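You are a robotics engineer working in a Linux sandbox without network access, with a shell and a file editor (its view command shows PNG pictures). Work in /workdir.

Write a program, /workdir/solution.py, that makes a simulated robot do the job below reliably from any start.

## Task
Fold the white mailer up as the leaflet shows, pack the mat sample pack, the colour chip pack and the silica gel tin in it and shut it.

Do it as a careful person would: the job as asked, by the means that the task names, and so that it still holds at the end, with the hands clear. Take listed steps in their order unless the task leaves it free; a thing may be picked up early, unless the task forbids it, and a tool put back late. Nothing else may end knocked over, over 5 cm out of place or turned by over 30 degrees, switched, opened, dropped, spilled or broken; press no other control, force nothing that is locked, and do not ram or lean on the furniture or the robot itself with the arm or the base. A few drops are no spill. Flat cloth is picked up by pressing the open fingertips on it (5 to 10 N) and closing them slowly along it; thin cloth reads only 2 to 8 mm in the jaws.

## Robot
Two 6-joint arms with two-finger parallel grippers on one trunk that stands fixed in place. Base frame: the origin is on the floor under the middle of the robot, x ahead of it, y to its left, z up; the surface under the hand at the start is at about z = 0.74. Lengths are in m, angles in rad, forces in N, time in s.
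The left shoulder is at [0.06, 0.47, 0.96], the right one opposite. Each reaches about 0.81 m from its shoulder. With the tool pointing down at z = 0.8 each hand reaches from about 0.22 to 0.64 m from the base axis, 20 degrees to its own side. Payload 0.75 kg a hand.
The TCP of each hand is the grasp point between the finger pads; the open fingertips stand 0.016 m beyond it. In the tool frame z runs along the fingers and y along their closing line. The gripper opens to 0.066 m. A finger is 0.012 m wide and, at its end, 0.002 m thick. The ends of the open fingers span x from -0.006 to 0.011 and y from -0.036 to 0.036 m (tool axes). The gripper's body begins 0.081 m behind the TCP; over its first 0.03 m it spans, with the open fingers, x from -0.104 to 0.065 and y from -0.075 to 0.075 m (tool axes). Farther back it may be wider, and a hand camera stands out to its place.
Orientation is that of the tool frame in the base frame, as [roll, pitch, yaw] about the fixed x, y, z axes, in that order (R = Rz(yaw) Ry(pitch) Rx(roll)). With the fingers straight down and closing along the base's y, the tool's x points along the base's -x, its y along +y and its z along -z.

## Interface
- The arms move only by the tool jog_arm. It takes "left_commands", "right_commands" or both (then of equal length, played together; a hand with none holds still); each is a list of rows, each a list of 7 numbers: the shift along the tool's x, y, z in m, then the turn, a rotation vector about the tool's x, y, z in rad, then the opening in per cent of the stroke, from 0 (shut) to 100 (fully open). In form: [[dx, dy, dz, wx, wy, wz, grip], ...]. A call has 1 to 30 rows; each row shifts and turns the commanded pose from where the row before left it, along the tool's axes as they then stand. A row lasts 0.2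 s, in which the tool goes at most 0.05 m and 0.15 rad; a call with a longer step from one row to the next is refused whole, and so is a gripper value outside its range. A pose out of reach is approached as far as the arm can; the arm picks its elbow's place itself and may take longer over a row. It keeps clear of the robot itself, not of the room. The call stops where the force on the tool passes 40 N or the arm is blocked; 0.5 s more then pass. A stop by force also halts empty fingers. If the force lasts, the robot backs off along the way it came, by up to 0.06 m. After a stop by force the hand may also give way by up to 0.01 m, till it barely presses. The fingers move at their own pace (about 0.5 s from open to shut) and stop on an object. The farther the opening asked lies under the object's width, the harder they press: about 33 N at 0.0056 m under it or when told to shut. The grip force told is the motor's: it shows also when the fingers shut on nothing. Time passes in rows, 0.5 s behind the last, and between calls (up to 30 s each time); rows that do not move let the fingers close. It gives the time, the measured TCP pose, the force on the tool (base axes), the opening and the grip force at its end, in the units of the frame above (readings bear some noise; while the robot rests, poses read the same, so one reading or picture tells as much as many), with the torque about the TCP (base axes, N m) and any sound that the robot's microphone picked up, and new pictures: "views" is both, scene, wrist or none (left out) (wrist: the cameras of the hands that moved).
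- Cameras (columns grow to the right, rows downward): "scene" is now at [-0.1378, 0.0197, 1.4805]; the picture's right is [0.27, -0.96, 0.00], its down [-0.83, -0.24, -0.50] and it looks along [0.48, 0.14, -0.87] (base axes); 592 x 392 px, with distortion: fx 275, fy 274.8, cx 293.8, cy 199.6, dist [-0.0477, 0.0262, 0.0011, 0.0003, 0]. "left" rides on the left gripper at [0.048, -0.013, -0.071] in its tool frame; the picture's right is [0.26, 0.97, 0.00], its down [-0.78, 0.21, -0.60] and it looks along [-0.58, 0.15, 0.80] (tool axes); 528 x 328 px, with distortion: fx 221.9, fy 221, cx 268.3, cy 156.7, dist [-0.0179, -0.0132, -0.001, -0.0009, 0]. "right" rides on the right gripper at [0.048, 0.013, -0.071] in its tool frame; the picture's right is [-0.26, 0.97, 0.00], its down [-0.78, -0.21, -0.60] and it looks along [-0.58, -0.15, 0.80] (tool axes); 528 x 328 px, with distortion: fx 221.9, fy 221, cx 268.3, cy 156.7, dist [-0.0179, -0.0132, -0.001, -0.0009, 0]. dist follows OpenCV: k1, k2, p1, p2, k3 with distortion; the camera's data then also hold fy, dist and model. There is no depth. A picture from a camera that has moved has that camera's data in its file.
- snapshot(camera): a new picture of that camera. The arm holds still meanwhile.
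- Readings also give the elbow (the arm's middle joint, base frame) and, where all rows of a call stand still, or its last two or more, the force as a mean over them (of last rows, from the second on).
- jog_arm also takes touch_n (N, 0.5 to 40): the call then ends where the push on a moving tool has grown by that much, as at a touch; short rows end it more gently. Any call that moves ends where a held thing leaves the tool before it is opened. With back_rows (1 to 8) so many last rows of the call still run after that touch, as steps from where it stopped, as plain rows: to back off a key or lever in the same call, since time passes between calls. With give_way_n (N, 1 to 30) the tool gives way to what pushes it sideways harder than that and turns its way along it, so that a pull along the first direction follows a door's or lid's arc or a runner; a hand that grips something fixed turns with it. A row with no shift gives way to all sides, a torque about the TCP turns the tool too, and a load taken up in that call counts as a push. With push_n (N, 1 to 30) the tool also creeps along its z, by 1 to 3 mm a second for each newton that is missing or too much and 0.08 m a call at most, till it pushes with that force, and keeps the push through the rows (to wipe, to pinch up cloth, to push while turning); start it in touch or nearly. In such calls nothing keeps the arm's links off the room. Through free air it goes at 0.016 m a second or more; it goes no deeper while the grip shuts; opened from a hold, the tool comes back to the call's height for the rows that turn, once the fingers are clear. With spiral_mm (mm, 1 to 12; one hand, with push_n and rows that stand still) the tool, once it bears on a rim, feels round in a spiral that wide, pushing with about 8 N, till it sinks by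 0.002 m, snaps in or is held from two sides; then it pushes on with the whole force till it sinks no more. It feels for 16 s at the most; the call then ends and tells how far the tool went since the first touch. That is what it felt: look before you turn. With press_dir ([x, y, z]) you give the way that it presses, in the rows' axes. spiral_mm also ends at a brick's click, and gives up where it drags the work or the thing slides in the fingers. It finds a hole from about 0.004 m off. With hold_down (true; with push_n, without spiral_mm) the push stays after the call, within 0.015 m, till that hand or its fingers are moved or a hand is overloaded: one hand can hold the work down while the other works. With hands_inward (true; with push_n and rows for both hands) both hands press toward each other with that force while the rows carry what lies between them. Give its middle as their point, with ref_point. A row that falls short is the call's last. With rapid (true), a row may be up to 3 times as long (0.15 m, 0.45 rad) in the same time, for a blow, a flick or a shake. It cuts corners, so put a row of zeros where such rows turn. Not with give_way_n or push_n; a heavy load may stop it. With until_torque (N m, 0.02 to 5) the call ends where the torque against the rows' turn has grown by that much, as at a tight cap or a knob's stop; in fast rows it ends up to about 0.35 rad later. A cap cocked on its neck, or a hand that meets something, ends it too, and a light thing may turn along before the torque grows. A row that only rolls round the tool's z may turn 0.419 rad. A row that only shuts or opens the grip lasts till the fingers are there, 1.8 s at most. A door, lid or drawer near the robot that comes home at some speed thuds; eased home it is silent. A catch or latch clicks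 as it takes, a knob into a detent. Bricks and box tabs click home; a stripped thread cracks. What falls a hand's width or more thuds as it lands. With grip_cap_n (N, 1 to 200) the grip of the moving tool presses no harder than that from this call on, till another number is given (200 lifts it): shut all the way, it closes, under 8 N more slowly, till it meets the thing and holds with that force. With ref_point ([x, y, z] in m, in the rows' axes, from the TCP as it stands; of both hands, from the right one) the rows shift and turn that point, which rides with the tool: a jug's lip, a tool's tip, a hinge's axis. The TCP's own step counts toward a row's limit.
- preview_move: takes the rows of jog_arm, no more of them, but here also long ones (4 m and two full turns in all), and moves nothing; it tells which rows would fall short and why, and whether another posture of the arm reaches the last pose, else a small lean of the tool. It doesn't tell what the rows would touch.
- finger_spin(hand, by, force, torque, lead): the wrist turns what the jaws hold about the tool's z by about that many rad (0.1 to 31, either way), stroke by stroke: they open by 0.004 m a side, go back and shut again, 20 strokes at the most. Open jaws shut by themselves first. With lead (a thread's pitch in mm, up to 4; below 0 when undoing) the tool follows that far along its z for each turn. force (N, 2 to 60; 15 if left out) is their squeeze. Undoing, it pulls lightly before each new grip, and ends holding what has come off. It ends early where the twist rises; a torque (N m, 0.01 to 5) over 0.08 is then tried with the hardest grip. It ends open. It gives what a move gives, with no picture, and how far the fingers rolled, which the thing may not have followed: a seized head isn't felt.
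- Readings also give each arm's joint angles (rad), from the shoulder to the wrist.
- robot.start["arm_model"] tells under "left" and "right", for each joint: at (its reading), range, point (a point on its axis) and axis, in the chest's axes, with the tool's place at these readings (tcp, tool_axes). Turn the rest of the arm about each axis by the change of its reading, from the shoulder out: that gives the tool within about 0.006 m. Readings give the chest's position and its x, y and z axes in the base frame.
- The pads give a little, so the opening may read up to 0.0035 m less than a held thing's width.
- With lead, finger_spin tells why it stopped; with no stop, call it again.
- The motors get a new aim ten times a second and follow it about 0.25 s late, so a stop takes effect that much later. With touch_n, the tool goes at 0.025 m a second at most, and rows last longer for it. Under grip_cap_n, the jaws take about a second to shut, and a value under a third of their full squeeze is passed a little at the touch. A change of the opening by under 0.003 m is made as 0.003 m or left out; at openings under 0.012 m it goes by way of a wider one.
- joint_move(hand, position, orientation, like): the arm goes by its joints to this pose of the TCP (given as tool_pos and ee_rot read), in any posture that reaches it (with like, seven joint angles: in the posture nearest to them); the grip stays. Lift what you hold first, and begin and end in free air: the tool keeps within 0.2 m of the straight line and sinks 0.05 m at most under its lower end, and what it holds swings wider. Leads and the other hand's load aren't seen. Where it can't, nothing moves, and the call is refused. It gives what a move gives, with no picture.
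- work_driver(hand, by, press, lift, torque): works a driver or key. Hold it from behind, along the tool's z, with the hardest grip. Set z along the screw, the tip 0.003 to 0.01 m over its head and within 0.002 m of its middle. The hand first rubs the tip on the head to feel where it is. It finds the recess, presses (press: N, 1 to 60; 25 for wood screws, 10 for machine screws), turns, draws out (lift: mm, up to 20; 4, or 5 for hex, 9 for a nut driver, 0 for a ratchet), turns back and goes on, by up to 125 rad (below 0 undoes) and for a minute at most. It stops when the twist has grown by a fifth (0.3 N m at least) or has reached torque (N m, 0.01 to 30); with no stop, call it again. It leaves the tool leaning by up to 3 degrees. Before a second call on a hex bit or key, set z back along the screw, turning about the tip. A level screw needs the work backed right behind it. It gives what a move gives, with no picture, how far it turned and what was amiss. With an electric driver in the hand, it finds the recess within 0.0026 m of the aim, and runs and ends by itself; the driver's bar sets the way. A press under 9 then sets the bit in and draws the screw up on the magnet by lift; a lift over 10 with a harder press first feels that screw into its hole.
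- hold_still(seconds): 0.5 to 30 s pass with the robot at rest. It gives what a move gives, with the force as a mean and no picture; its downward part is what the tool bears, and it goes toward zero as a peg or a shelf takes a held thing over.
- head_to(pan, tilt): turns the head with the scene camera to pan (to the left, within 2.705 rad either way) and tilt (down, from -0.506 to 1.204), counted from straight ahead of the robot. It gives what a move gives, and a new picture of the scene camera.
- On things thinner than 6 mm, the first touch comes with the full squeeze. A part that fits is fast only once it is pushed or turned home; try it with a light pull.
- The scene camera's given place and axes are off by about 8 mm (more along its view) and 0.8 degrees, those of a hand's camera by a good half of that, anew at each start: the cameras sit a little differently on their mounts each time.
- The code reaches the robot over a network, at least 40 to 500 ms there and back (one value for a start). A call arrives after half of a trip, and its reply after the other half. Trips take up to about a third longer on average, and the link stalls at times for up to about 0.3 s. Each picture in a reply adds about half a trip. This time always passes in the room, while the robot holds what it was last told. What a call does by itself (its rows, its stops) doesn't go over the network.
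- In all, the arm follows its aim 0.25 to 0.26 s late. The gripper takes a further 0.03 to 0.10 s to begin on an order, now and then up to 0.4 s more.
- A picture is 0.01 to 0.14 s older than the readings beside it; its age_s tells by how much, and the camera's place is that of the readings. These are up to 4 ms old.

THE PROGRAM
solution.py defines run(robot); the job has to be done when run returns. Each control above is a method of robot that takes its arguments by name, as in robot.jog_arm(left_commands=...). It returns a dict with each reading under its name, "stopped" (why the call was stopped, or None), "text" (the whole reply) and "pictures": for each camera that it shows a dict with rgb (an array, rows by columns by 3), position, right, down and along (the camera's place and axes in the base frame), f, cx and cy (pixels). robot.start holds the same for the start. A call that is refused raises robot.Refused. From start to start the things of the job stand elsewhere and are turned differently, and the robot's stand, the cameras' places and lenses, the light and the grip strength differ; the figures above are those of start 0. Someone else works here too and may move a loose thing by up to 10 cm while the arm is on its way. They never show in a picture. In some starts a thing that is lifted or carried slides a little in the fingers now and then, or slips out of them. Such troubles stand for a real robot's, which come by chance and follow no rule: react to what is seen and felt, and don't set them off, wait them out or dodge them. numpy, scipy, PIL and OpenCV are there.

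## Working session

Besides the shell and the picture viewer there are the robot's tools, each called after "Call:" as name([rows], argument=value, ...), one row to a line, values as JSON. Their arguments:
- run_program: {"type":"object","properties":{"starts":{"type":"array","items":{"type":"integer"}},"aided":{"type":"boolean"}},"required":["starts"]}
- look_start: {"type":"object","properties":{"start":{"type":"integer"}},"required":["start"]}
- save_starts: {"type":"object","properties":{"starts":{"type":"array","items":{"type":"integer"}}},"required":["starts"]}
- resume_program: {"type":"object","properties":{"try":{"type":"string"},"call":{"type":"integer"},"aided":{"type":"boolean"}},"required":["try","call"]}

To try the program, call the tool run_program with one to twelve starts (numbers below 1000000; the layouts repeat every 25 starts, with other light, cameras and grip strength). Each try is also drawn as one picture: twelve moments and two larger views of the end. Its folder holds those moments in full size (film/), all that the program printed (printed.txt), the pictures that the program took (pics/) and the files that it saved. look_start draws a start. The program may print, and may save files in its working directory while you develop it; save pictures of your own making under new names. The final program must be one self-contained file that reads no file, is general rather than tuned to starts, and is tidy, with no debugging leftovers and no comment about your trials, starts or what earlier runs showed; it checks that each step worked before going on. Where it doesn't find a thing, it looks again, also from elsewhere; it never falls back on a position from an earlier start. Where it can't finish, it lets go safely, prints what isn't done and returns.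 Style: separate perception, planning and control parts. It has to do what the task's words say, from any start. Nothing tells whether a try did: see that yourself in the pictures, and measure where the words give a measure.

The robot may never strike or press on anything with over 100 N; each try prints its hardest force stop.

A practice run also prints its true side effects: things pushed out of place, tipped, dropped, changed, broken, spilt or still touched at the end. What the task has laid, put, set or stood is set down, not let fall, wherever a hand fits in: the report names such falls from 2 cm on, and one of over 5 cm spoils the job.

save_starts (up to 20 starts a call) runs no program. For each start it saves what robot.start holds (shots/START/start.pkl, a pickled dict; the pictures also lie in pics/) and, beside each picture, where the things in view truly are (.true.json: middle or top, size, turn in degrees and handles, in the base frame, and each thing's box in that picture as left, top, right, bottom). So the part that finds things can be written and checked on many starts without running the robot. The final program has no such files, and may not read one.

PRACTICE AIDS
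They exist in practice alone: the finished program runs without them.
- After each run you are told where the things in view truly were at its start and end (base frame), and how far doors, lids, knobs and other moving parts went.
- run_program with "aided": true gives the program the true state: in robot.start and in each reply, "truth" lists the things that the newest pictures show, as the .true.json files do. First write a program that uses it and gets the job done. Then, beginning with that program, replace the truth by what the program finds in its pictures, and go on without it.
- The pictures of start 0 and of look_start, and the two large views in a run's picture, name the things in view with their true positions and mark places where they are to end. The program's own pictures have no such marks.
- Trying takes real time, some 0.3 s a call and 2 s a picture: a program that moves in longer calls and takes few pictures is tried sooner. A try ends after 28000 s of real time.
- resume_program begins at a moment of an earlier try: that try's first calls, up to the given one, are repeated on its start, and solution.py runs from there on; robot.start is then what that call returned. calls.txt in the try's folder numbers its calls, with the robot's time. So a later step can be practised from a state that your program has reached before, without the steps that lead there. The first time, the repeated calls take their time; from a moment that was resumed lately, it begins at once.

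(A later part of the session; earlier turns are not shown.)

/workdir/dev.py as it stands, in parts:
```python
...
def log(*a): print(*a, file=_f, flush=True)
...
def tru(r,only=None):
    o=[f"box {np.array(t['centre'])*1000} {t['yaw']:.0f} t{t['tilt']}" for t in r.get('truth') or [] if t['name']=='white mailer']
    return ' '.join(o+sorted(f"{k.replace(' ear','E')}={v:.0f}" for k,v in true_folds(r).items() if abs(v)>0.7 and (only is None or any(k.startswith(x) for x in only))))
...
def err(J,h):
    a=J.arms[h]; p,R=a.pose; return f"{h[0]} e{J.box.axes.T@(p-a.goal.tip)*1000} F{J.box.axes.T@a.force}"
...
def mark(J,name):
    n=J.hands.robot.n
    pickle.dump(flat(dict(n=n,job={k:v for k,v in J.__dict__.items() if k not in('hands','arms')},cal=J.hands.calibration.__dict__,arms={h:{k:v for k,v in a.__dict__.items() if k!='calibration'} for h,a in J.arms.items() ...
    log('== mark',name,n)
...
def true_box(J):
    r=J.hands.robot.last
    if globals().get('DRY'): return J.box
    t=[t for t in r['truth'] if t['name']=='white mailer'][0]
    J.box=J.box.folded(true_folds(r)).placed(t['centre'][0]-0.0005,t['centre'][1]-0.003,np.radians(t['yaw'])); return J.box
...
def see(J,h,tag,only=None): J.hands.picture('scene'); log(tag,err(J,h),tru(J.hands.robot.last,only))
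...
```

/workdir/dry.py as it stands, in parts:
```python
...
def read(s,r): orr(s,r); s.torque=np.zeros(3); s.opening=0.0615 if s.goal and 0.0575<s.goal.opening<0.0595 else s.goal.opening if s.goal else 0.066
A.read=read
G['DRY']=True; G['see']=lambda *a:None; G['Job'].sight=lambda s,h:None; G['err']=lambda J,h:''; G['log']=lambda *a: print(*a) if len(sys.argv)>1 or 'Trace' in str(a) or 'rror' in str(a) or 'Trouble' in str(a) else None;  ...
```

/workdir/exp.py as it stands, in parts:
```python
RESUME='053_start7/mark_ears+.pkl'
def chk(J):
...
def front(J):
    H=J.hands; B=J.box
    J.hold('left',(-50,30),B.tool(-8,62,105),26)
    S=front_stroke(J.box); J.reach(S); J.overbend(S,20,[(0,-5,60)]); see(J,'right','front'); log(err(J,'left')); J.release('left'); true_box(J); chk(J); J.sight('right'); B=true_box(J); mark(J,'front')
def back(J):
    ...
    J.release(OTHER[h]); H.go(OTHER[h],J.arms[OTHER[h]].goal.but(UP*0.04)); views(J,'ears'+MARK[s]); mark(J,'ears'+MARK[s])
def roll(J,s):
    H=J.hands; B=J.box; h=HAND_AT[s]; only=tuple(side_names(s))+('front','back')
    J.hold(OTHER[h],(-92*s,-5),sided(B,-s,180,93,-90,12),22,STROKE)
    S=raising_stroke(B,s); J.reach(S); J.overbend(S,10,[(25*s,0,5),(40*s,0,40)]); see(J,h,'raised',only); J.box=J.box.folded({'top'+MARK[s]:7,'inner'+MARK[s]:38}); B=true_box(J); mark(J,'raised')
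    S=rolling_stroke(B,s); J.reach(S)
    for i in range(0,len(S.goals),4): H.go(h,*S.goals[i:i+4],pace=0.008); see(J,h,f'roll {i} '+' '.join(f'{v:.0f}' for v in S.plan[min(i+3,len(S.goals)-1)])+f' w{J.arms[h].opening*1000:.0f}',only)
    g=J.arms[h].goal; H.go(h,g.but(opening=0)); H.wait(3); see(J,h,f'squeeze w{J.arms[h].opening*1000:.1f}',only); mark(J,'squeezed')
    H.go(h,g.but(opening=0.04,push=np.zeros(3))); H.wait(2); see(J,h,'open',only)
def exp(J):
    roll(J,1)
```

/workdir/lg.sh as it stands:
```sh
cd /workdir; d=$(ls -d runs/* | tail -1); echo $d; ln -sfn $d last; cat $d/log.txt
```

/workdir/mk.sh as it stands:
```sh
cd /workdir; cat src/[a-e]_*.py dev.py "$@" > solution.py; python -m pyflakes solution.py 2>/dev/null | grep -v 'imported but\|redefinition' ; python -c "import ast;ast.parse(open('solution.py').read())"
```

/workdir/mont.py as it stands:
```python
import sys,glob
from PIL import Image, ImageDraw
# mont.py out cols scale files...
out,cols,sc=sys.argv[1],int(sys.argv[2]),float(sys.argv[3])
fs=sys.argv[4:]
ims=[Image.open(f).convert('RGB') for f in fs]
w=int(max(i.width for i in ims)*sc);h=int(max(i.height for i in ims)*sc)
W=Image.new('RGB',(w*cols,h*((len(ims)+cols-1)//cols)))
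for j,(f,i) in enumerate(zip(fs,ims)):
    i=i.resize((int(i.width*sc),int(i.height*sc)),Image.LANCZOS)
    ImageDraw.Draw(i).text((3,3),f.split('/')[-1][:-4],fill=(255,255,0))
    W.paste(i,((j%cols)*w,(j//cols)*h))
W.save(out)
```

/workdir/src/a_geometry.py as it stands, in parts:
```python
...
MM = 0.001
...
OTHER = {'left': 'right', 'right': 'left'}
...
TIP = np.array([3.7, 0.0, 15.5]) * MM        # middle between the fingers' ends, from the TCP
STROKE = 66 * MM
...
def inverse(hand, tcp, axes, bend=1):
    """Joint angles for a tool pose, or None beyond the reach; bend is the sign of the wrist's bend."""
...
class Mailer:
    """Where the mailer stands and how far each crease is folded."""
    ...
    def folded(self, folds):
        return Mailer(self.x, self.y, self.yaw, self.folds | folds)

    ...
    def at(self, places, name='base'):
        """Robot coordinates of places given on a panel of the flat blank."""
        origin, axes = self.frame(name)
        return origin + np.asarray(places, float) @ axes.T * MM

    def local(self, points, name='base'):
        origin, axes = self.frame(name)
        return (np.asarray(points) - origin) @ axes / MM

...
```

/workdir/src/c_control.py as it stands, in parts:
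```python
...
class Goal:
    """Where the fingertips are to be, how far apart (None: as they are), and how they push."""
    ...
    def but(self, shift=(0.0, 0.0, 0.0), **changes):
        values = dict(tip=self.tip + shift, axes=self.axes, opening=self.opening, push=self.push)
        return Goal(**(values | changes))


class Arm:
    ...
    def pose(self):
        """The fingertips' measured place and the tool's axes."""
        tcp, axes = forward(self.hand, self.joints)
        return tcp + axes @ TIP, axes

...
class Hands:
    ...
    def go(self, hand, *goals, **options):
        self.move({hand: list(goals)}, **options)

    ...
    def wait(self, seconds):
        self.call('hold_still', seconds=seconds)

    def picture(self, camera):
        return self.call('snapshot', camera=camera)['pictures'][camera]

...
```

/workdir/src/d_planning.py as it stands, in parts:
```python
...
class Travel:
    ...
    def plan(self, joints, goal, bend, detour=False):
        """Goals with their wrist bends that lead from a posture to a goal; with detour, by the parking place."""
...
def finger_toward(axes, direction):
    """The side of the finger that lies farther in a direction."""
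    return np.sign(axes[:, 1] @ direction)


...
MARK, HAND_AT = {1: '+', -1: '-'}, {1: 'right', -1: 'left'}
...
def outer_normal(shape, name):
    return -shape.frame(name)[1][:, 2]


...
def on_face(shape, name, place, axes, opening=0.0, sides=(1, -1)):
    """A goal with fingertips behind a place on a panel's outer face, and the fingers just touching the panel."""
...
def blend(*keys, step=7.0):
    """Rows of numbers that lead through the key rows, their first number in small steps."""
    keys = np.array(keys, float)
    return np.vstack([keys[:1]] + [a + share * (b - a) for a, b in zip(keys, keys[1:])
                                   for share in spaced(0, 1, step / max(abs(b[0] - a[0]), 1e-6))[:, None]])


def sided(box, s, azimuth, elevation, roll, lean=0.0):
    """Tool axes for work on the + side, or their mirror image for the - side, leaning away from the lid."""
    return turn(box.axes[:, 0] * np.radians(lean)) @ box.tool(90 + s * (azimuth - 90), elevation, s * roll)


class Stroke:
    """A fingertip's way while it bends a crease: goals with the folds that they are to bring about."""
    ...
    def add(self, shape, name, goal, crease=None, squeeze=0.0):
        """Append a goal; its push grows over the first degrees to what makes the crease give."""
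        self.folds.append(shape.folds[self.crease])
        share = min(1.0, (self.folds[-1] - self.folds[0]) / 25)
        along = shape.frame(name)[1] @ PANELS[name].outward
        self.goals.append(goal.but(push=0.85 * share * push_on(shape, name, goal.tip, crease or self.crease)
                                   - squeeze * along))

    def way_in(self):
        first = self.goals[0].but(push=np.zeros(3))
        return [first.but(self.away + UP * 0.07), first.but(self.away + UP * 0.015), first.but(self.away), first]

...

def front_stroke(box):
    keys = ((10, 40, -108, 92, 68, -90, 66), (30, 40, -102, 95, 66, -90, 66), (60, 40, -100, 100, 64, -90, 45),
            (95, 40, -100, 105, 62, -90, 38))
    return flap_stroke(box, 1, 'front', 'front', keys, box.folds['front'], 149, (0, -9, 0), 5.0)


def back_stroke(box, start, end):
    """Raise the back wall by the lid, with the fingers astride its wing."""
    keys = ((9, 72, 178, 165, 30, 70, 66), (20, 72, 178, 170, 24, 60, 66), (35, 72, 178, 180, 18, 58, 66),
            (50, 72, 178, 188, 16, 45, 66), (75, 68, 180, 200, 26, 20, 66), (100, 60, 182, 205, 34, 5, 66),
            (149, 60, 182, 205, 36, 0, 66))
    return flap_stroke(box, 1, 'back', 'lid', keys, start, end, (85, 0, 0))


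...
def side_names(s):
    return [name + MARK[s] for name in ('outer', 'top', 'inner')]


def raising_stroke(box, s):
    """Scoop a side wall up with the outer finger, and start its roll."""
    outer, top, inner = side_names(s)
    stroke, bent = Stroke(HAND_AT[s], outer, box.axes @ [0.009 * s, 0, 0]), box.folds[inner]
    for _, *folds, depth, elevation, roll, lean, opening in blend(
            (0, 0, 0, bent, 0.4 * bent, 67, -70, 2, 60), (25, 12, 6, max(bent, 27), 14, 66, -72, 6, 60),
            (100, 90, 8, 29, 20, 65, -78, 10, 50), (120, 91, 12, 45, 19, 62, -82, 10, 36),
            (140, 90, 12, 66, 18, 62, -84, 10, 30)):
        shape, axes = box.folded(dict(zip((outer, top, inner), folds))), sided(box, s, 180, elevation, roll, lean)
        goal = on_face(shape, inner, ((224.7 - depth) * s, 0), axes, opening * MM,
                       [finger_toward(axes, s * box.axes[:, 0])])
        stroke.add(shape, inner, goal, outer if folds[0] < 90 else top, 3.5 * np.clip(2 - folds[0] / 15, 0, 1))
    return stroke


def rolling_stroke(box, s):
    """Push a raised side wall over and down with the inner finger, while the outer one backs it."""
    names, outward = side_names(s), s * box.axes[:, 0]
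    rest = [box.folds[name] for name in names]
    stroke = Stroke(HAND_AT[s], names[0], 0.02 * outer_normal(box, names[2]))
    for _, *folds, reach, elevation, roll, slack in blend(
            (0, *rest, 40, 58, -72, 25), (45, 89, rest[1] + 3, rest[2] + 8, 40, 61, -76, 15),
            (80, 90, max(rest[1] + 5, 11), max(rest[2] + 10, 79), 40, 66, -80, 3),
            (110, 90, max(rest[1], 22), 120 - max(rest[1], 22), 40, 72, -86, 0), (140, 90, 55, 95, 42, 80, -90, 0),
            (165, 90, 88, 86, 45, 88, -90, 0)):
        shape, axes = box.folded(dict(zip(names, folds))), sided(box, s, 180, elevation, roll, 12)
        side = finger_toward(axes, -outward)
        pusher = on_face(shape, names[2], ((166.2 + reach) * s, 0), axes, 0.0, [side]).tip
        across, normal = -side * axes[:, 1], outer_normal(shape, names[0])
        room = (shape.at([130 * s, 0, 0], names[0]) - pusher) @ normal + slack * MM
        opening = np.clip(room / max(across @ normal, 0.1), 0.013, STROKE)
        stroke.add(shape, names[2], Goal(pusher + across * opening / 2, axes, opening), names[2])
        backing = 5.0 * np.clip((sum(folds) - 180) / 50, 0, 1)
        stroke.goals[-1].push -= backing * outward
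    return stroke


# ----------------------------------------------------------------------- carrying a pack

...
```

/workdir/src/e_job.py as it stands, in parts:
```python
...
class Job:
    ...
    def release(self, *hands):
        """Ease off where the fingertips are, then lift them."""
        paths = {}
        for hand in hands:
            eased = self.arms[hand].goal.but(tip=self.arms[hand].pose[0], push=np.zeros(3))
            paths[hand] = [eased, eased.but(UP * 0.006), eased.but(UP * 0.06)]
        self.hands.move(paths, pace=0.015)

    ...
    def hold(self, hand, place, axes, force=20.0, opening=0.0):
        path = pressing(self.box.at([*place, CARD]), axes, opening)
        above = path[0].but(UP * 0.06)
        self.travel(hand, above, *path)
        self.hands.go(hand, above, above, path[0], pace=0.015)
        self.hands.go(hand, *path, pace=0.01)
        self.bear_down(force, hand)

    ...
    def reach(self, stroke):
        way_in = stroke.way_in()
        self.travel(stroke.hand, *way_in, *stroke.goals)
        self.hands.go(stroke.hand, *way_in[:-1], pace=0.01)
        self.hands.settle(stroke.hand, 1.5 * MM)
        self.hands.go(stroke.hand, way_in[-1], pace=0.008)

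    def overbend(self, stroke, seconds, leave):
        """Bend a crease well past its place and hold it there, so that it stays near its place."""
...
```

```bash
cd /workdir && cat runs/053_start7/log.txt | cut -c1-260; cat > t1.py <<'E'
from lib import *
import numpy as np
np.set_printoptions(precision=2,suppress=True,linewidth=200)
B=Mailer(0.4155,0.001,-np.pi/2,{'front':75,'back':74,'outer+':51,'top+':4,'inner+':34})
S=rolling_stroke(B,1)
for g in S.way_in()+S.goals[::2]:
    print(B.local(g.tip).round(0),round(g.opening*1000),inverse('right',g.tip-g.axes@TIP,g.axes,1),(B.axes.T@g.push).round(1))
E
python t1.py; cat lib.py | head -20
```

```text
under r e[-0.4 -0.2  1.5] F[ 2.9 -5.5  1.7] box [420.   5. 742.] -89 t0 back=36 front=84 frontE-=-1 inner-=17 top-=1 wing+=8
held back r e[-1.   4.3  2.4] F[-0.2  0.7  4.2] box [416.   4. 742.] -90 t0 backE-=-9 front=78 frontE+=-1 inner-=17 lid=21 top-=2 wing+=4
back r e[0.2 0.9 0.9] F[ 0.1  0.3 -2.1] box [416.   3. 742.] -90 t0 backE+=-1 backE-=-1 front=78 inner-=17 lid=9 top-=1 wing+=5
back box [416.   3. 742.] -90 t0 backE+=-1 inner+=17 inner-=17 top-=1 wing+=5
== mark back 245
held front ear- l e[ 1.6  0.4 -0.7] F[-0.8  0.2  2.2] box [416.   3. 741.] -90 t0 back=83 backE+=-1 backE-=-1 front=76 frontE-=143 lid=9 top-=1
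front ear l e[ 0.9 -1.5 -0.6] F[ 0.9  2.  -2.7] box [416.   3. 741.] -90 t0 back=83 backE+=-1 front=75 frontE-=86 inner-=17 lid=9 wing+=5
held back ear- l e[-0.5  3.8  0.4] F[-0.8 -1.5  1.6] box [416.   3. 741.] -90 t0 back=73 backE+=-1 backE-=136 front=75 frontE-=86 inner-=17 top-=1
back ear l e[-1.3  1.3 -0.2] F[ 1.2  4.3 -2.9] box [416.   3. 741.] -90 t0 back=73 backE+=-1 backE-=81 front=75 inner-=17 lid=9 top-=1
ears- box [416.   3. 741.] -90 t0 backE+=-1 frontE-=86 inner+=16 inner-=17 top-=1 wing+=5
== mark ears- 282
held front ear+ r e[-0.9  0.9  0. ] F[ 2.1 -0.3  1.8] box [416.   3. 741.] -90 t0 back=73 backE+=-1 backE-=81 front=75 frontE+=146 frontE-=86 inner+=16 top-=1
front ear r e[ 2.   2.6 -0.3] F[-0.7  1.1 -1.8] box [416.   3. 741.] -90 t0 back=73 backE-=81 front=75 frontE+=88 frontE-=86 inner+=16 lid=9 top-=1 wing+=5
held back ear+ r e[-0.2  0.9  0.3] F[ 1.2 -1.5  0.9] box [416.   4. 741.] -90 t0 back=73 backE+=143 backE-=81 front=75 frontE+=88 frontE-=85 lid=9 wing+=5
back ear r e[-1.5  1.  -0.6] F[-2.5  3.1 -2.2] box [416.   4. 741.] -90 t0 back=73 backE+=85 backE-=81 front=75 frontE-=85 inner+=16 top-=1 wing+=5
ears+ box [416.   4. 741.] -90 t0 backE-=81 frontE+=88 frontE-=85 inner+=16 inner-=17 top-=1 wing+=5
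== mark ears+ 319
calls 319 time 143
[186.  -5. 150.] 48 [ 0.51  0.18  2.02  0.72  0.61 -2.91] [0. 0. 0.]
[186.  -5.  95.] 48 [0.51 0.3  2.07 0.93 0.49 3.12] [0. 0. 0.]
[186.  -5.  80.] 48 [0.51 0.34 2.08 1.   0.46 3.04] [0. 0. 0.]
[166.  -5.  80.] 48 [0.56 0.36 2.04 0.97 0.45 3.12] [0. 0. 0.]
[166.  -5.  80.] 48 [0.56 0.36 2.04 0.97 0.45 3.12] [0. 0. 0.]
[145.  -5.  88.] 47 [ 0.61  0.37  1.98  0.85  0.45 -3.01] [-1.6 -0.  -0.4]
[124.  -4.  90.] 48 [ 0.66  0.39  1.92  0.74  0.44 -2.88] [-3.  -0.  -1.5]
[103.  -4.  88.] 50 [ 0.7   0.43  1.86  0.64  0.44 -2.77] [-2.9  0.  -2.5]
[90. -4. 80.] 53 [ 0.74  0.47  1.81  0.55  0.44 -2.68] [-2.1 -0.  -3.2]
[85. -3. 71.] 53 [ 0.76  0.5   1.77  0.46  0.44 -2.6 ] [-1.1 -0.  -3.7]
[80. -2. 61.] 50 [ 0.78  0.54  1.74  0.37  0.45 -2.53] [-0.  -0.  -3.9]
[80. -1. 54.] 47 [ 0.79  0.56  1.71  0.27  0.47 -2.47] [-0.4  0.  -3.8]
[80. -0. 48.] 44 [ 0.8   0.58  1.68  0.18  0.5  -2.43] [-0.8 -0.  -3.5]
[81.  0. 41.] 40 [ 0.82  0.61  1.65  0.09  0.54 -2.37] [-1.5 -0.  -2.8]
[82.  0. 35.] 36 [ 0.83  0.63  1.62  0.01  0.58 -2.31] [-2.6  0.  -2. ]
[85.  1. 29.] 30 [ 0.85  0.66  1.58 -0.06  0.63 -2.27] [-2.7 -0.  -1.3]
[88.  0. 23.] 23 [ 0.86  0.69  1.54 -0.14  0.7  -2.19] [-2.7 -0.  -0.7]
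[92.  0. 18.] 15 [ 0.88  0.71  1.5  -0.2   0.78 -2.14] [-2.8 -0.  -0.2]
import pickle,time,json,glob,sys
for _f in sorted(glob.glob('/workdir/src/[a-e]_*.py')): exec(compile(open(_f).read(),_f,'exec'))
np.set_printoptions(precision=1,suppress=True,linewidth=200)
def save(n,im): cv2.imwrite('/workdir/v/'+n+'.png',im[...,::-1])
def seat_of(r,h):
    P=np.array(r[h+'_tool_pos']);S=Rotation.from_euler('xyz',r[h+'_ee_rot']).as_matrix();c,R=given_pose(r['pictures'][h])
    return inverse(h,P,S),(S.T@(c-P),S.T@R)
def draw(view,m,nudge=None,sc=2,im=None,col=(255,0,0)):
    if im is None: im=cv2.resize(view.rgb,None,fx=sc,fy=sc,interpolation=cv2.INTER_CUBIC)
    pl=view.pose(nudge)[0]
    for n in PANELS:
        f,_=RIMS[n]; P=m.at(np.c_[f,np.full(len(f),CARD if m.local(pl,n)[2]>1.5 else 0)],n); ok=first_hit(m,pl,P)>0.97
        uv=view.project(P,nudge); ok&=view.inside(uv)
        for u in (uv[ok]+.5)*sc-.5: cv2.circle(im,(int(round(u[0])),int(round(u[1]))),1 if sc>1 else 0,col,-1)
    return im
exec(open('/workdir/hand.py').read())
def load_view(f):
    d=pickle.load(open(f,'rb')); v=View(d['picture'],d['place'],d['axes'],d['doubt']); b=d['box']; return v,Mailer(*b),d
```

View /workdir/runs/056_start7/film.png

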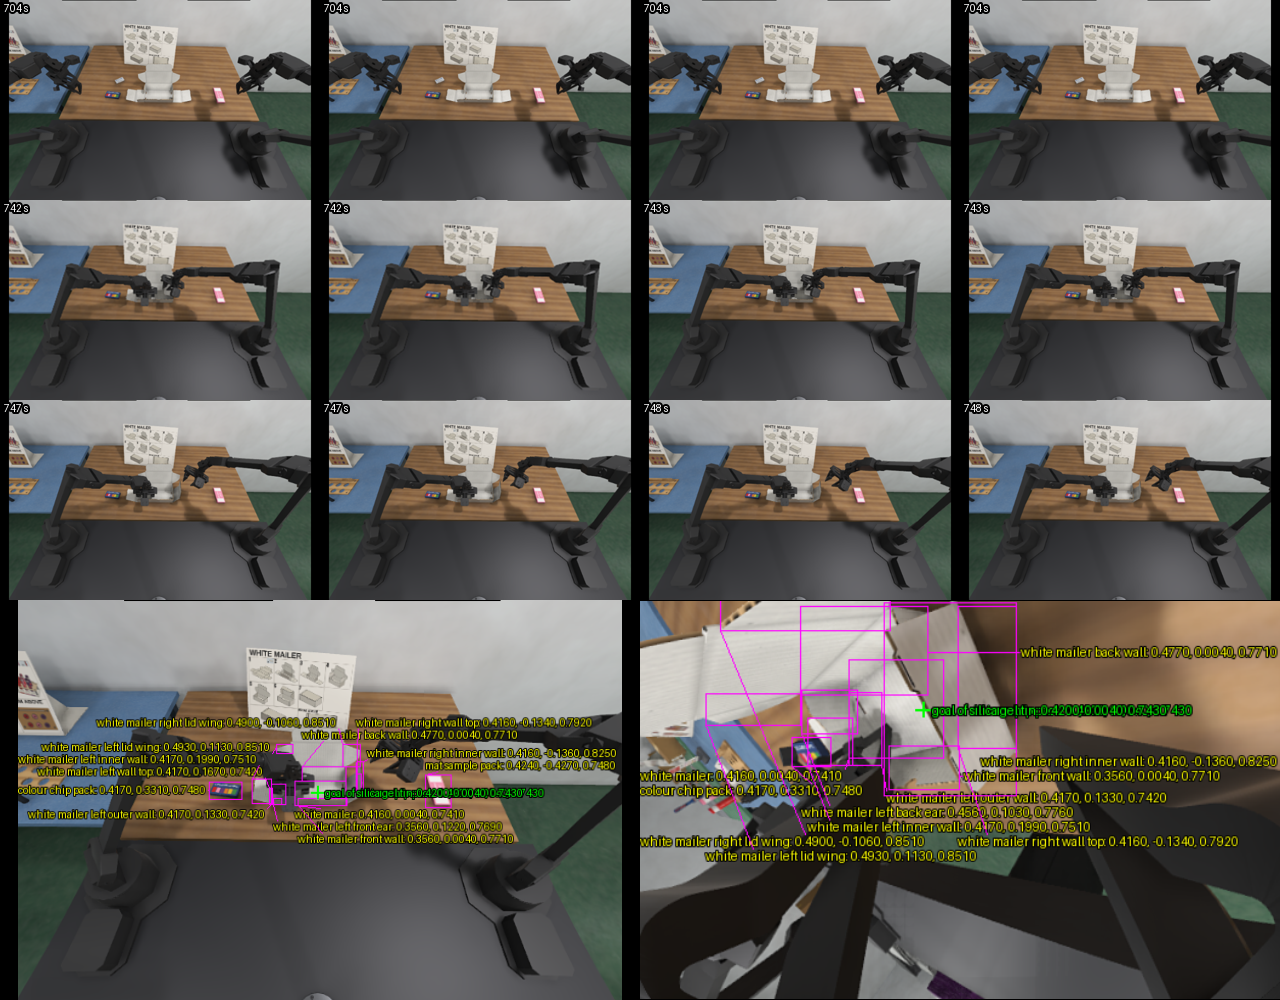

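```bash
cd /workdir && ls runs/056_start7/film runs/053_start7/film | head -40; python - <<'E'
import cv2,glob,numpy as np
a=cv2.imread(sorted(glob.glob('runs/056_start7/film/*'))[0]); b=cv2.imread(sorted(glob.glob('runs/053_start7/pics/*scene*.png'))[-1])
print(a.shape,b.shape)
f=lambda i:cv2.resize(i[110:230,220:390],None,fx=4,fy=4,interpolation=cv2.INTER_CUBIC)
cv2.imwrite('v/a.png',np.hstack([f(cv2.resize(a,b.shape[1::-1])),f(b)]))
E
```

```text
runs/053_start7/film:
00_329s.png
01_375s.png
02_427s.png
03_490s.png
04_500s.png
05_553s.png
06_557s.png
07_591s.png
08_610s.png
09_654s.png
10_692s.png
11_708s.png

runs/056_start7/film:
00_704s.png
01_704s.png
02_704s.png
03_704s.png
04_742s.png
05_742s.png
06_743s.png
07_743s.png
08_747s.png
09_747s.png
10_748s.png
11_748s.png
(400, 640, 3) (392, 592, 3)
```

View /workdir/v/a.png

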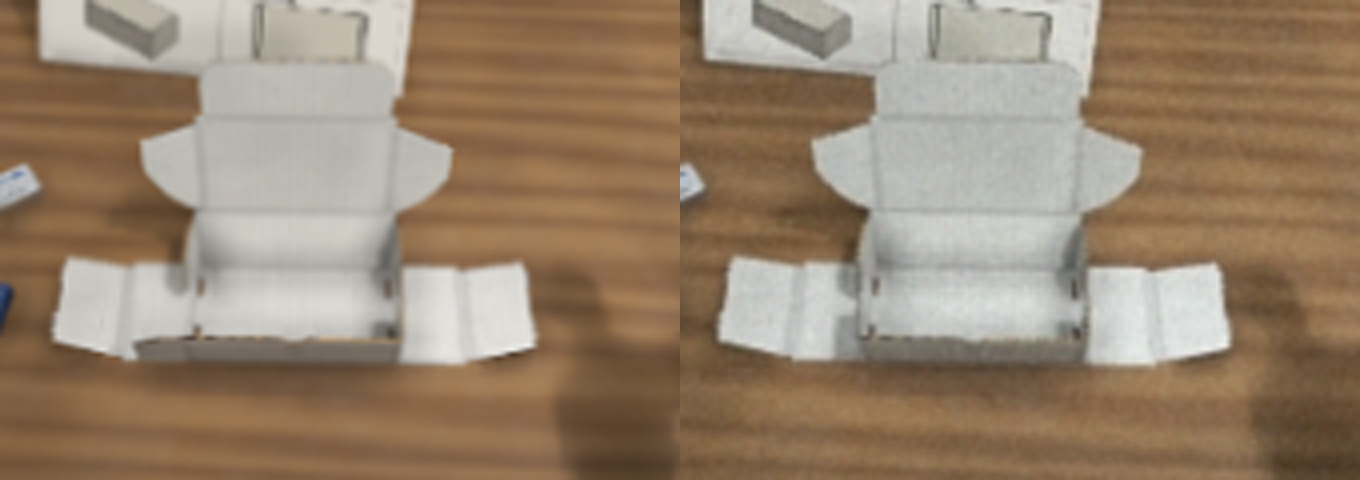

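```bash
cd /workdir && sed -i 's/(0, \*rest, 40, 58, -72, 25), (45, 89, rest\[1\] + 3, rest\[2\] + 8, 40, 61, -76, 15)/(0, *rest, 40, 60, -52, 25), (45, 89, rest[1] + 3, rest[2] + 8, 40, 62, -72, 15)/' src/d_planning.py && sed -i "s#^RESUME=.*#RESUME='056_start7/mark_raised.pkl'#" exp.py && python - <<'E'
p='/workdir/exp.py'; s=open(p).read()
s=s.replace("def roll(J,s):\n","def lift(J,s):\n").replace("mark(J,'raised')\n","mark(J,'raised')\ndef roll(J,s):\n    H=J.hands; B=J.box; h=HAND_AT[s]; only=tuple(side_names(s))+('front','back')\n")
open(p,'w').write(s)
E
sh mk.sh exp.py; python dry.py | grep -v 'pinch_up.*tip/\|bear_down\|release' | grep -v 'ear.:-*[01]@[0-9]*$'
```

```text
 call 347 roll:1462 n1 room 0.47 r/tip/outer+:-5@0 r/fing/outer+:-5@0 r/tip/inner+:-5@0 r/tip/front ear+:-4@0 r/fing/inner+:-4@0 r/fing/front ear+:-3@0 r/fing/top+:-2@0
```

Call:
resume_program(try="056_start7", call=336, aided=true)

```text
start 7: the program ran to its end; ended at 775 s after 24 calls; force stops 0; side effects: sm box is still touched; sm box right inner is still touched; picture: runs/057_start7/film.png
truly, at the start (base frame, m): white mailer middle [0.354, 0.041, 0.741], turned -92.0 degrees; mat sample pack middle [0.621, -0.254, 0.748], turned 118.0 degrees; white mailer inside top [0.358, 0.041, 0.743], turned -92.0 degrees; colour chip pack middle [0.417, 0.331, 0.748], turned -97.0 degrees; silica gel tin middle [0.554, 0.305, 0.748], turned -56.0 degrees; white mailer left inner wall middle [0.36, 0.237, 0.741], turned to 0.0 degrees (shut 90.0, open 0.0); white mailer right front ear middle [0.269, -0.075, 0.741], turned to -0.0 degrees (shut 90.0, open 0.0); white mailer right outer wall middle [0.351, -0.088, 0.741], turned to -0.0 degrees (shut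 90.0, open 0.0); white mailer left wall top middle [0.359, 0.204, 0.741], turned to 0.0 degrees (shut 90.0, open 0.0); white mailer right wall top middle [0.35, -0.122, 0.741], turned to 0.0 degrees (shut 90.0, open 0.0); white mailer right inner wall middle [0.349, -0.155, 0.741], turned to 0.0 degrees (shut 90.0, open 0.0); white mailer front wall middle [0.272, 0.043, 0.741], turned to -0.0 degrees (shut 90.0, open 0.0); white mailer left back ear middle [0.439, 0.156, 0.741], turned to 0.0 degrees (shut 90.0, open 0.0); white mailer left outer wall middle [0.358, 0.17, 0.741], turned to -0.0 degrees (shut 90.0, open 0.0); white mailer left lid wing middle [0.522, 0.145, 0.741], turned to 0.0 degrees (shut 90.0, open 0.0); white mailer right back ear middle [0.433, -0.079, 0.741], turned to 0.0 degrees (shut 90.0, open 0.0)
truly, at the end (base frame, m): white mailer middle [0.417, 0.005, 0.741], turned -90.0 degrees; mat sample pack middle [0.424, -0.427, 0.748], turned 0.0 degrees; white mailer inside top [0.421, 0.005, 0.743], turned -90.0 degrees; colour chip pack middle [0.417, 0.331, 0.748], turned -97.0 degrees; silica gel tin middle [0.554, 0.305, 0.748], turned -56.0 degrees; white mailer right inner wall middle [0.417, -0.075, 0.782], turned to 121.7 degrees (shut 90.0, open 0.0); white mailer right outer wall middle [0.417, -0.094, 0.772], turned to 90.0 degrees (shut 90.0, open 0.0); white mailer right wall top middle [0.417, -0.092, 0.806], turned to 28.8 degrees (shut 90.0, open 0.0); white mailer left outer wall middle [0.417, 0.134, 0.742], turned to 0.0 degrees (shut 90.0, open 0.0); white mailer left front ear middle [0.356, 0.123, 0.77], turned to -0.6 degrees (shut 90.0, open 0.0); white mailer left back ear middle [0.455, 0.104, 0.776], turned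 to 80.6 degrees (shut 90.0, open 0.0); white mailer left wall top middle [0.416, 0.168, 0.742], turned to 0.9 degrees (shut 90.0, open 0.0); white mailer front wall middle [0.357, 0.005, 0.771], turned to 75.1 degrees (shut 90.0, open 0.0); white mailer left inner wall middle [0.416, 0.199, 0.751], turned to 16.7 degrees (shut 90.0, open 0.0); white mailer back wall middle [0.478, 0.005, 0.771], turned to 74.4 degrees (shut 90.0, open 0.0); white mailer right lid wing middle [0.49, -0.104, 0.851], turned to 5.3 degrees (shut 90.0, open 0.0)
truly, parts that move: white mailer left inner wall turns from 90 (shut) to 0 (open) degrees: 0 at the start, 0 to 16.7 on the way, 16.7 at the end; white mailer right front ear turns from 90 (shut) to 0 (open) degrees: -0 at the start, -0 to 98.4 on the way, 90 at the end; white mailer right outer wall turns from 90 (shut) to 0 (open) degrees: -0 at the start, -0 to 92.4 on the way, 90 at the end; white mailer left wall top turns from 90 (shut) to 0 (open) degrees: 0 at the start, 0 to 1 on the way, 0.9 at the end; white mailer right wall top turns from 90 (shut) to 0 (open) degrees: 0 at the start, -4.9 to 28.8 on the way, 28.8 at the end; white mailer right inner wall turns from 90 (shut) to 0 (open) degrees: 0 at the start, 0 to 126.3 on the way, 121.7 at the end; white mailer front wall turns from 90 (shut) to 0 (open) degrees: -0 at the start, -0 to 75.1 on the way, 75.1 at the end; white mailer left back ear turns from 90 (shut) to 0 (open) degrees: 0 at the start, 0 to 80.7 on the way, 80.6 at the end
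```

```bash
cd /workdir && sh lg.sh
```

```text
runs/057_start7
roll 0 67 6 38 w52 r e[-0.9 -4.4 -1.7] F[ 1.9 -3.2  0.2] box [416.   4. 741.] -90 t0 back=74 backE+=84 front=75 frontE+=87 inner+=35 outer+=73
roll 4 89 8 42 w52 r e[-0.6 -5.3 -3.3] F[ 3.1 -1.8  1. ] box [416.   4. 741.] -90 t0 back=74 front=75 inner+=47
roll 8 90 10 72 w52 r e[-0.5 -3.7 -3.1] F[ 4.  -4.3  2.4] box [416.   4. 741.] -90 t0 back=74 front=75 inner+=71
roll 12 90 18 90 w44 r e[ 0.7 -2.4 -1.7] F[ 5.3 -4.1  2.9] box [416.   4. 741.] -90 t0 back=74 front=75 inner+=95
roll 16 90 35 97 w38 r e[ 0.6 -1.1  0.5] F[ 6.3 -4.5  5.2] box [416.   4. 741.] -90 t0 back=73 front=75 inner+=115
roll 20 90 63 93 w28 r e[0.8 0.4 5.3] F[11.8 -8.2 11.8] box [417.   4. 741.] -90 t0 back=73 front=74 inner+=126
roll 24 90 88 86 w23 r e[-3.2  0.6 10.2] F[12.2 -9.5 18. ] box [417.   5. 741.] -90 t0 back=73 front=74 inner+=124
squeeze w21.5 r e[-2.6  1.1 10. ] F[10.7 -7.5 16.5] box [417.   5. 741.] -90 t0 back=74 front=75 inner+=122
== mark squeezed 357
open r e[-4.5 -2.9  0.7] F[ 0.6 -0.9  2.1] box [417.   5. 741.] -90 t0 back=74 front=75 inner+=122
calls 360 time 23
```

```bash
cd /workdir && cat >> exp.py <<'E'
def exp(J):
    H=J.hands; h='right'; only=tuple(side_names(1))+('front','back')
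    for c in ('right','left'):
        H.picture(c); log(c,tru(H.robot.last,only), J.arms[h].opening)
    g=J.arms[h].goal
    H.go(h,g.but(opening=0,tip=J.arms[h].pose[0],push=np.zeros(3))); H.wait(2)
    for c in ('right','left'):
        H.picture(c); log(c,tru(H.robot.last,only), J.arms[h].opening, err(J,h),H.robot.last.get('right_grasp_force'))
E
sed -i "s#^RESUME=.*#RESUME='057_start7/mark_squeezed.pkl'#" exp.py; sh mk.sh exp.py
```

```text
(no output)
```

Call:
resume_program(try="057_start7", call=357, aided=true)

```text
start 7: the program ran to its end; ended at 777 s after 6 calls; force stops 0; side effects: sm box is still touched; sm box right side is still touched; sm box right inner is still touched; picture: runs/058_start7/film.png
truly, at the start (base frame, m): white mailer middle [0.354, 0.041, 0.741], turned -92.0 degrees; mat sample pack middle [0.621, -0.254, 0.748], turned 118.0 degrees; white mailer inside top [0.358, 0.041, 0.743], turned -92.0 degrees; colour chip pack middle [0.417, 0.331, 0.748], turned -97.0 degrees; silica gel tin middle [0.554, 0.305, 0.748], turned -56.0 degrees; white mailer left inner wall middle [0.36, 0.237, 0.741], turned to 0.0 degrees (shut 90.0, open 0.0); white mailer right front ear middle [0.269, -0.075, 0.741], turned to -0.0 degrees (shut 90.0, open 0.0); white mailer right outer wall middle [0.351, -0.088, 0.741], turned to -0.0 degrees (shut 90.0, open 0.0); white mailer left wall top middle [0.359, 0.204, 0.741], turned to 0.0 degrees (shut 90.0, open 0.0); white mailer right wall top middle [0.35, -0.122, 0.741], turned to 0.0 degrees (shut 90.0, open 0.0); white mailer right inner wall middle [0.349, -0.155, 0.741], turned to 0.0 degrees (shut 90.0, open 0.0); white mailer front wall middle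 [0.272, 0.043, 0.741], turned to -0.0 degrees (shut 90.0, open 0.0); white mailer left back ear middle [0.439, 0.156, 0.741], turned to 0.0 degrees (shut 90.0, open 0.0); white mailer left outer wall middle [0.358, 0.17, 0.741], turned to -0.0 degrees (shut 90.0, open 0.0); white mailer left lid wing middle [0.522, 0.145, 0.741], turned to 0.0 degrees (shut 90.0, open 0.0); white mailer right back ear middle [0.433, -0.079, 0.741], turned to 0.0 degrees (shut 90.0, open 0.0)
truly, at the end (base frame, m): white mailer middle [0.417, 0.005, 0.742], turned -90.0 degrees; mat sample pack middle [0.424, -0.427, 0.748], turned 0.0 degrees; white mailer inside top [0.421, 0.005, 0.744], turned -90.0 degrees; colour chip pack middle [0.417, 0.331, 0.748], turned -97.0 degrees; white mailer right inner wall middle [0.417, -0.079, 0.781], turned to 122.2 degrees (shut 90.0, open 0.0); white mailer right outer wall middle [0.417, -0.093, 0.774], turned to 90.2 degrees (shut 90.0, open 0.0); white mailer right wall top middle [0.417, -0.091, 0.807], turned to 39.5 degrees (shut 90.0, open 0.0); white mailer right front ear middle [0.38, -0.09, 0.777], turned to 89.6 degrees (shut 90.0, open 0.0); white mailer left outer wall middle [0.417, 0.134, 0.742], turned to 0.5 degrees (shut 90.0, open 0.0); white mailer left front ear middle [0.357, 0.123, 0.769], turned to -0.6 degrees (shut 90.0, open 0.0); white mailer left back ear middle [0.454, 0.104, 0.775], turned to 80.6 degrees (shut 90.0, open 0.0); white mailer left wall top middle [0.416, 0.168, 0.742], turned to 0.9 degrees (shut 90.0, open 0.0); white mailer front wall middle [0.357, 0.005, 0.771], turned to 75.9 degrees (shut 90.0, open 0.0); white mailer right lid wing middle [0.488, -0.103, 0.853], turned to 5.3 degrees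 (shut 90.0, open 0.0); white mailer left inner wall middle [0.416, 0.2, 0.751], turned to 16.7 degrees (shut 90.0, open 0.0); white mailer back wall middle [0.477, 0.005, 0.772], turned to 75.4 degrees (shut 90.0, open 0.0)
truly, parts that move: white mailer left inner wall turns from 90 (shut) to 0 (open) degrees: 0 at the start, 0 to 16.7 on the way, 16.7 at the end; white mailer right front ear turns from 90 (shut) to 0 (open) degrees: -0 at the start, -0 to 105.2 on the way, 89.6 at the end; white mailer right outer wall turns from 90 (shut) to 0 (open) degrees: -0 at the start, -0 to 94.1 on the way, 90.2 at the end; white mailer left wall top turns from 90 (shut) to 0 (open) degrees: 0 at the start, 0 to 1 on the way, 0.9 at the end; white mailer right wall top turns from 90 (shut) to 0 (open) degrees: 0 at the start, 0 to 39.5 on the way, 39.5 at the end; white mailer right inner wall turns from 90 (shut) to 0 (open) degrees: 0 at the start, 0 to 126.3 on the way, 122.2 at the end; white mailer front wall turns from 90 (shut) to 0 (open) degrees: -0 at the start, -0 to 75.9 on the way, 75.9 at the end; white mailer left back ear turns from 90 (shut) to 0 (open) degrees: 0 at the start, 0 to 80.6 on the way, 80.6 at the end
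```

```bash
cd /workdir && sh lg.sh; ls last/pics; python mont.py v/a.png 2 1.4 $(ls last/pics/*right.png last/pics/*left.png | tail -4)
```

```text
runs/058_start7
right box [417.   5. 741.] -90 t0 back=74 backE-=81 front=75 frontE+=90 inner+=122 outer+=90 top+=36 0.0215
left box [417.   5. 741.] -90 t0 back=74 backE-=81 front=75 frontE+=90 inner+=122 outer+=90 top+=36 0.0215
right box [417.   5. 742.] -90 t0 back=75 backE-=81 front=76 frontE+=90 inner+=122 outer+=90 top+=40 0.0187 r e[ 1.2 -0.1  1.6] F[ 3.6 -1.5 -4.2] None
left box [417.   5. 742.] -90 t0 back=75 backE-=81 front=76 frontE+=90 inner+=122 outer+=90 top+=40 0.0187 r e[ 1.2 -0.1  1.6] F[ 3.6 -1.5 -4.2] None
calls 363 time 6
421_scene.json
421_scene.png
422_right.json
422_right.png
423_left.json
423_left.png
426_right.json
426_right.png
427_left.json
427_left.png
```

View /workdir/v/a.png

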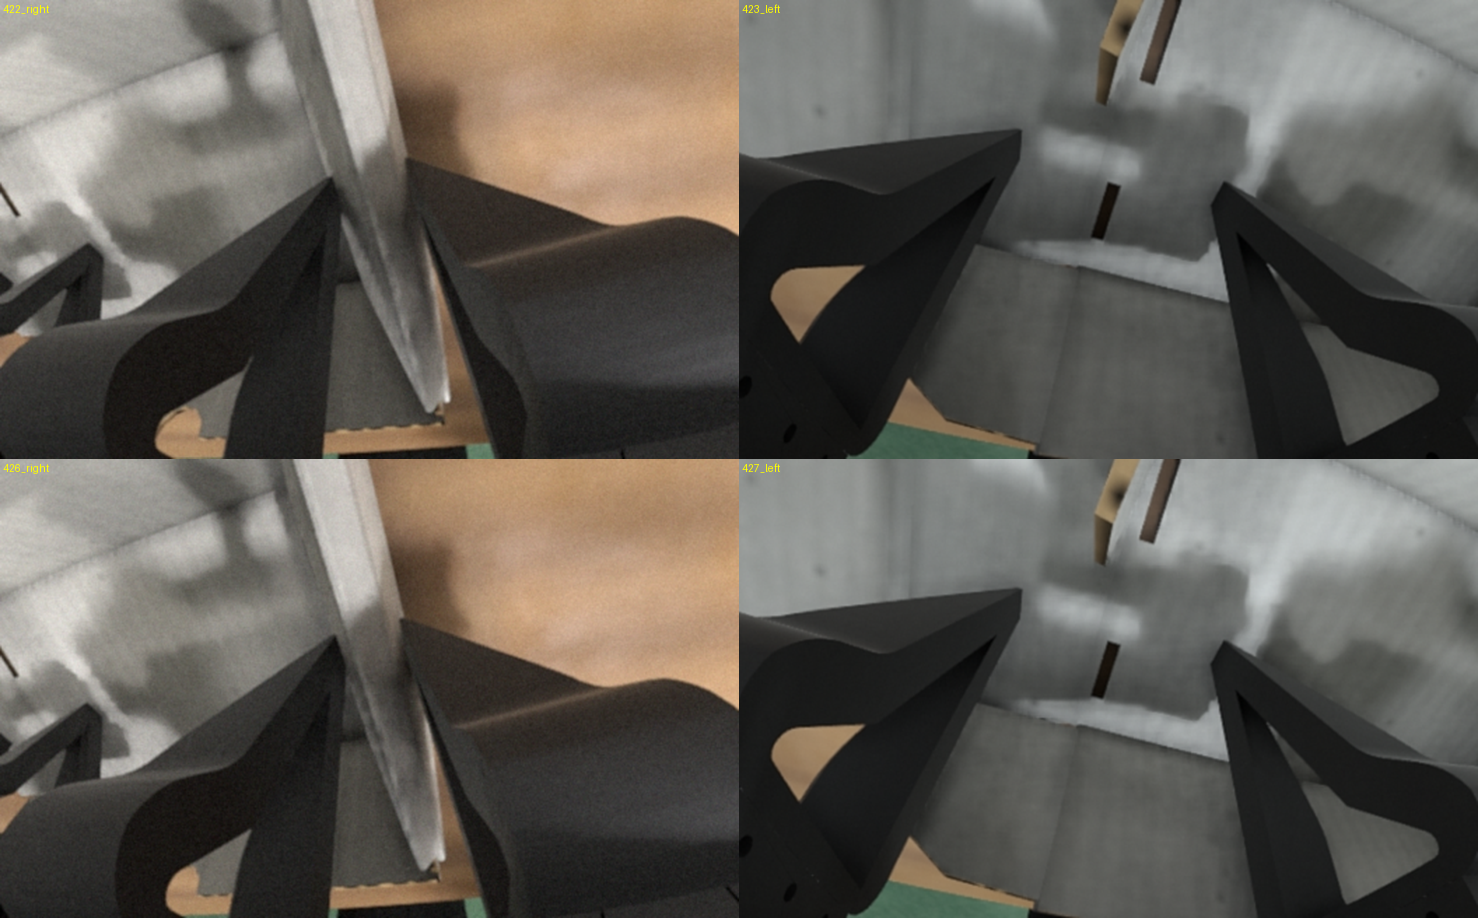

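```bash
cd /workdir && python - <<'E'
p='src/d_planning.py'; s=open(p).read()
a=s.index("def raising_stroke"); b=s.index("# ----------------------------------------------------------------------- carrying a pack")
s=s[:a]+'''def raising_stroke(box, s):
    """Scoop a side wall up with the outer finger."""
    outer, top, inner = side_names(s)
    stroke, bent = Stroke(HAND_AT[s], outer, box.axes @ [0.009 * s, 0, 0]), box.folds[inner]
    for _, *folds, depth, elevation, roll, lean, opening in blend(
            (0, 0, 0, bent, 0.4 * bent, 67, -70, 2, 60), (25, 12, 6, max(bent, 27), 14, 66, -72, 6, 60),
            (100, 90, 8, 29, 22, 65, -78, 10, 50)):
        shape, axes = box.folded(dict(zip((outer, top, inner), folds))), sided(box, s, 180, elevation, roll, lean)
        goal = on_face(shape, inner, ((224.7 - depth) * s, 0), axes, opening * MM,
                       [finger_toward(axes, s * box.axes[:, 0])])
        stroke.add(shape, inner, goal, outer, 3.5 * np.clip(2 - folds[0] / 15, 0, 1))
    return stroke


def rolling_stroke(box, s):
    """Push a raised side wall over and down with the inner finger, while the outer one backs it.

    The finger starts close to the narrow top panel, so that its crease gives before the inner wall's.
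    """
    names, outward = side_names(s), s * box.axes[:, 0]
    rest = [box.folds[name] for name in names]
    stroke = Stroke(HAND_AT[s], names[0], 0.02 * outer_normal(box, names[2]))
    for _, *folds, reach, elevation, roll, slack, force, backing in blend(
            (0, *rest, 12, 62, -52, 25, 0, 0), (40, 89, rest[1] + 3, rest[2] + 4, 9, 62, -70, 15, 2, 0),
            (65, 91, max(rest[1], 25), 32, 8, 64, -76, 10, 11, 0), (125, 90, 88, 40, 11, 68, -84, 8, 8, 0),
            (150, 90, 92, 60, 30, 78, -90, 3, 4, 2), (175, 90, 90, 86, 45, 88, -90, 0, 3, 3)):
        shape, axes = box.folded(dict(zip(names, folds))), sided(box, s, 180, elevation, roll, 12)
        side = finger_toward(axes, -outward)
        pusher = on_face(shape, names[2], ((166.2 + reach) * s, 0), axes, 0.0, [side]).tip
        across, normal = -side * axes[:, 1], outer_normal(shape, names[0])
        room = (shape.at([130 * s, 0, 0], names[0]) - pusher) @ normal + slack * MM
        opening = np.clip(room / max(across @ normal, 0.1), 0.013, STROKE)
        stroke.add(shape, names[2], Goal(pusher + across * opening / 2, axes, opening), names[2])
        stroke.goals[-1].push = -force * outer_normal(shape, names[2]) - backing * outward
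    return stroke


'''+s[b:]
s=s.replace("def front_stroke(box):","def front_stroke(box, start, end):").replace("keys, box.folds['front'], 149, (0, -9, 0), 5.0)","keys, start, end, (0, -9, 0), 5.0)")
open(p,'w').write(s)
p='exp.py'; s=open(p).read()
s=s[:s.index("def lift(J,s)")].replace("front_stroke(J.box)","front_stroke(J.box,J.box.folds['front'],149)")+'''def nudge(J):
    H=J.hands; B=J.box
    J.hold('left',(-45,0),sided(B,1,30,80,90))
    for S,leave in ((front_stroke(B,B.folds['front']-6,94),[(0,-15,0),(0,-15,60)]),(back_stroke(B,B.folds['back']-6,93),[(0,25,0),(90,25,0),(90,25,50)])):
        J.reach(S); g=[x.but(push=0.4*x.push) for x in S.goals]; H.go('right',*g,pace=0.008); H.wait(3); see(J,'right','nudged'); H.go('right',*[g[-1].but(B.axes@v*MM,push=np.zeros(3)) for v in leave],pace=0.01); see(J,'right','left')
    J.release('left'); true_box(J); mark(J,'nudged')
def seew(J,h,tag,only):
    J.hands.picture(h); log(tag,err(J,h),tru(J.hands.robot.last,only))
def lift(J,s):
    H=J.hands; B=J.box; h=HAND_AT[s]; only=tuple(side_names(s))+('front','back')
    J.hold(OTHER[h],(-92*s,-5),sided(B,-s,180,93,-90,12),22,STROKE)
    S=raising_stroke(B,s); J.reach(S); J.overbend(S,10,[(25*s,0,5),(40*s,0,40)]); seew(J,h,'raised',only); J.box=J.box.folded({'top'+MARK[s]:4,'inner'+MARK[s]:20}); B=true_box(J); mark(J,'raised')
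def roll(J,s):
    H=J.hands; B=J.box; h=HAND_AT[s]; only=tuple(side_names(s))+('front','back')
    S=rolling_stroke(B,s); J.reach(S)
    for i in range(0,len(S.goals),4): H.go(h,*S.goals[i:i+4],pace=0.008); seew(J,h,f'roll {i} '+' '.join(f'{v:.0f}' for v in S.plan[min(i+3,len(S.goals)-1)])+f' w{J.arms[h].opening*1000:.0f}',only)
    g=J.arms[h].goal; H.go(h,g.but(opening=0)); H.wait(3); seew(J,h,f'squeeze w{J.arms[h].opening*1000:.1f}',only); mark(J,'squeezed')
    H.go(h,g.but(opening=0.04,push=np.zeros(3))); H.wait(2); seew(J,h,'open',only)
def exp(J):
    nudge(J); lift(J,1); roll(J,1)
'''
s=s.replace("057_start7/mark_squeezed","053_start7/mark_ears+")
open(p,'w').write(s)
E
sed -i "s/G\['see'\]=lambda \*a:None;/G['see']=G['seew']=lambda *a:None;/" dry.py
cat > dr.sh <<'E'
cd /workdir; sh mk.sh exp.py; python dry.py | grep -v 'pinch_up.*tip/\|bear_down\|release' | grep -v 'ear.:-*[01]@[0-9]*$'
E
sh dr.sh
```

```text
 JUMP 326 right reach:1306 gap:18@13
 call 327 reach:1307 n9 room 0.55 gap:2@8
 call 328 reach:1309 n2 room 0.54 gap:1@1
 call 329 nudge:1458 n5 room 0.54 l/fing/front:-1@4 gap:1@0
 call 331 nudge:1458 n9 room 0.55 l/fing/front:-1@0 gap:1@0
 JUMP 332 right reach:1306 gap:14@0
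 call 336 nudge:1458 n10 room 0.34 l/rail/lid:-7@9 l/cam/wing-:-5@9 l/wrist/tuck:-4@9 l/cam/lid:-2@9 l/wrist/lid:0@9
 call 338 nudge:1458 n18 room 0.41 l/rail/lid:-7@0 l/cam/wing-:-5@17 l/wrist/tuck:-4@17 l/cam/lid:-2@0 l/wrist/lid:0@0
 call 355 reach:1309 n3 room 0.21 r/fing/inner+:-2@2
 call 356 roll:1469 n7 room 0.28 r/fing/inner+:-2@2
 call 363 roll:1470 n1 room 0.47 r/tip/outer+:-5@0 r/tip/inner+:-5@0 r/tip/front ear+:-4@0 r/fing/outer+:-4@0 r/fing/inner+:-4@0 r/fing/front ear+:-2@0 r/fing/top+:-1@0
```

```bash
cd /workdir && python - <<'E'
p='exp.py'; s=open(p).read()
s=s.replace("    J.hold('left',(-45,0),sided(B,1,30,80,90))\n","    J.hold('left',(-92,-5),sided(B,-1,180,93,-90,14),22,STROKE)\n").replace("    J.release('left'); true_box(J); mark(J,'nudged')","    true_box(J); mark(J,'nudged')")
s=s.replace("    J.hold(OTHER[h],(-92*s,-5),sided(B,-s,180,93,-90,12),22,STROKE)\n    S=raising","    if s<0: J.hold(OTHER[h],(-92*s,-5),sided(B,-s,180,93,-90,12),22,STROKE)\n    S=raising").replace("B.folds['back']-6,93","B.folds['back']-6,90")
open(p,'w').write(s)
E
sh dr.sh
```

```text
 JUMP 326 right reach:1306 gap:6@13
 call 327 reach:1307 n9 room 0.55 gap:6@0
 call 328 reach:1309 n2 room 0.54 gap:8@1
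 call 329 nudge:1458 n5 room 0.54 l/fing/front:-6@4 gap:6@4
 call 331 nudge:1458 n9 room 0.55 l/fing/front:-6@0 gap:5@8
 JUMP 332 right reach:1306 gap:5@0
 call 349 reach:1309 n3 room 0.21 r/fing/inner+:-2@2
 call 350 roll:1469 n7 room 0.28 r/fing/inner+:-2@2
 call 357 roll:1470 n1 room 0.47 r/tip/outer+:-5@0 r/tip/inner+:-5@0 r/tip/front ear+:-4@0 r/fing/outer+:-4@0 r/fing/inner+:-4@0 r/fing/front ear+:-2@0 r/fing/top+:-1@0
```

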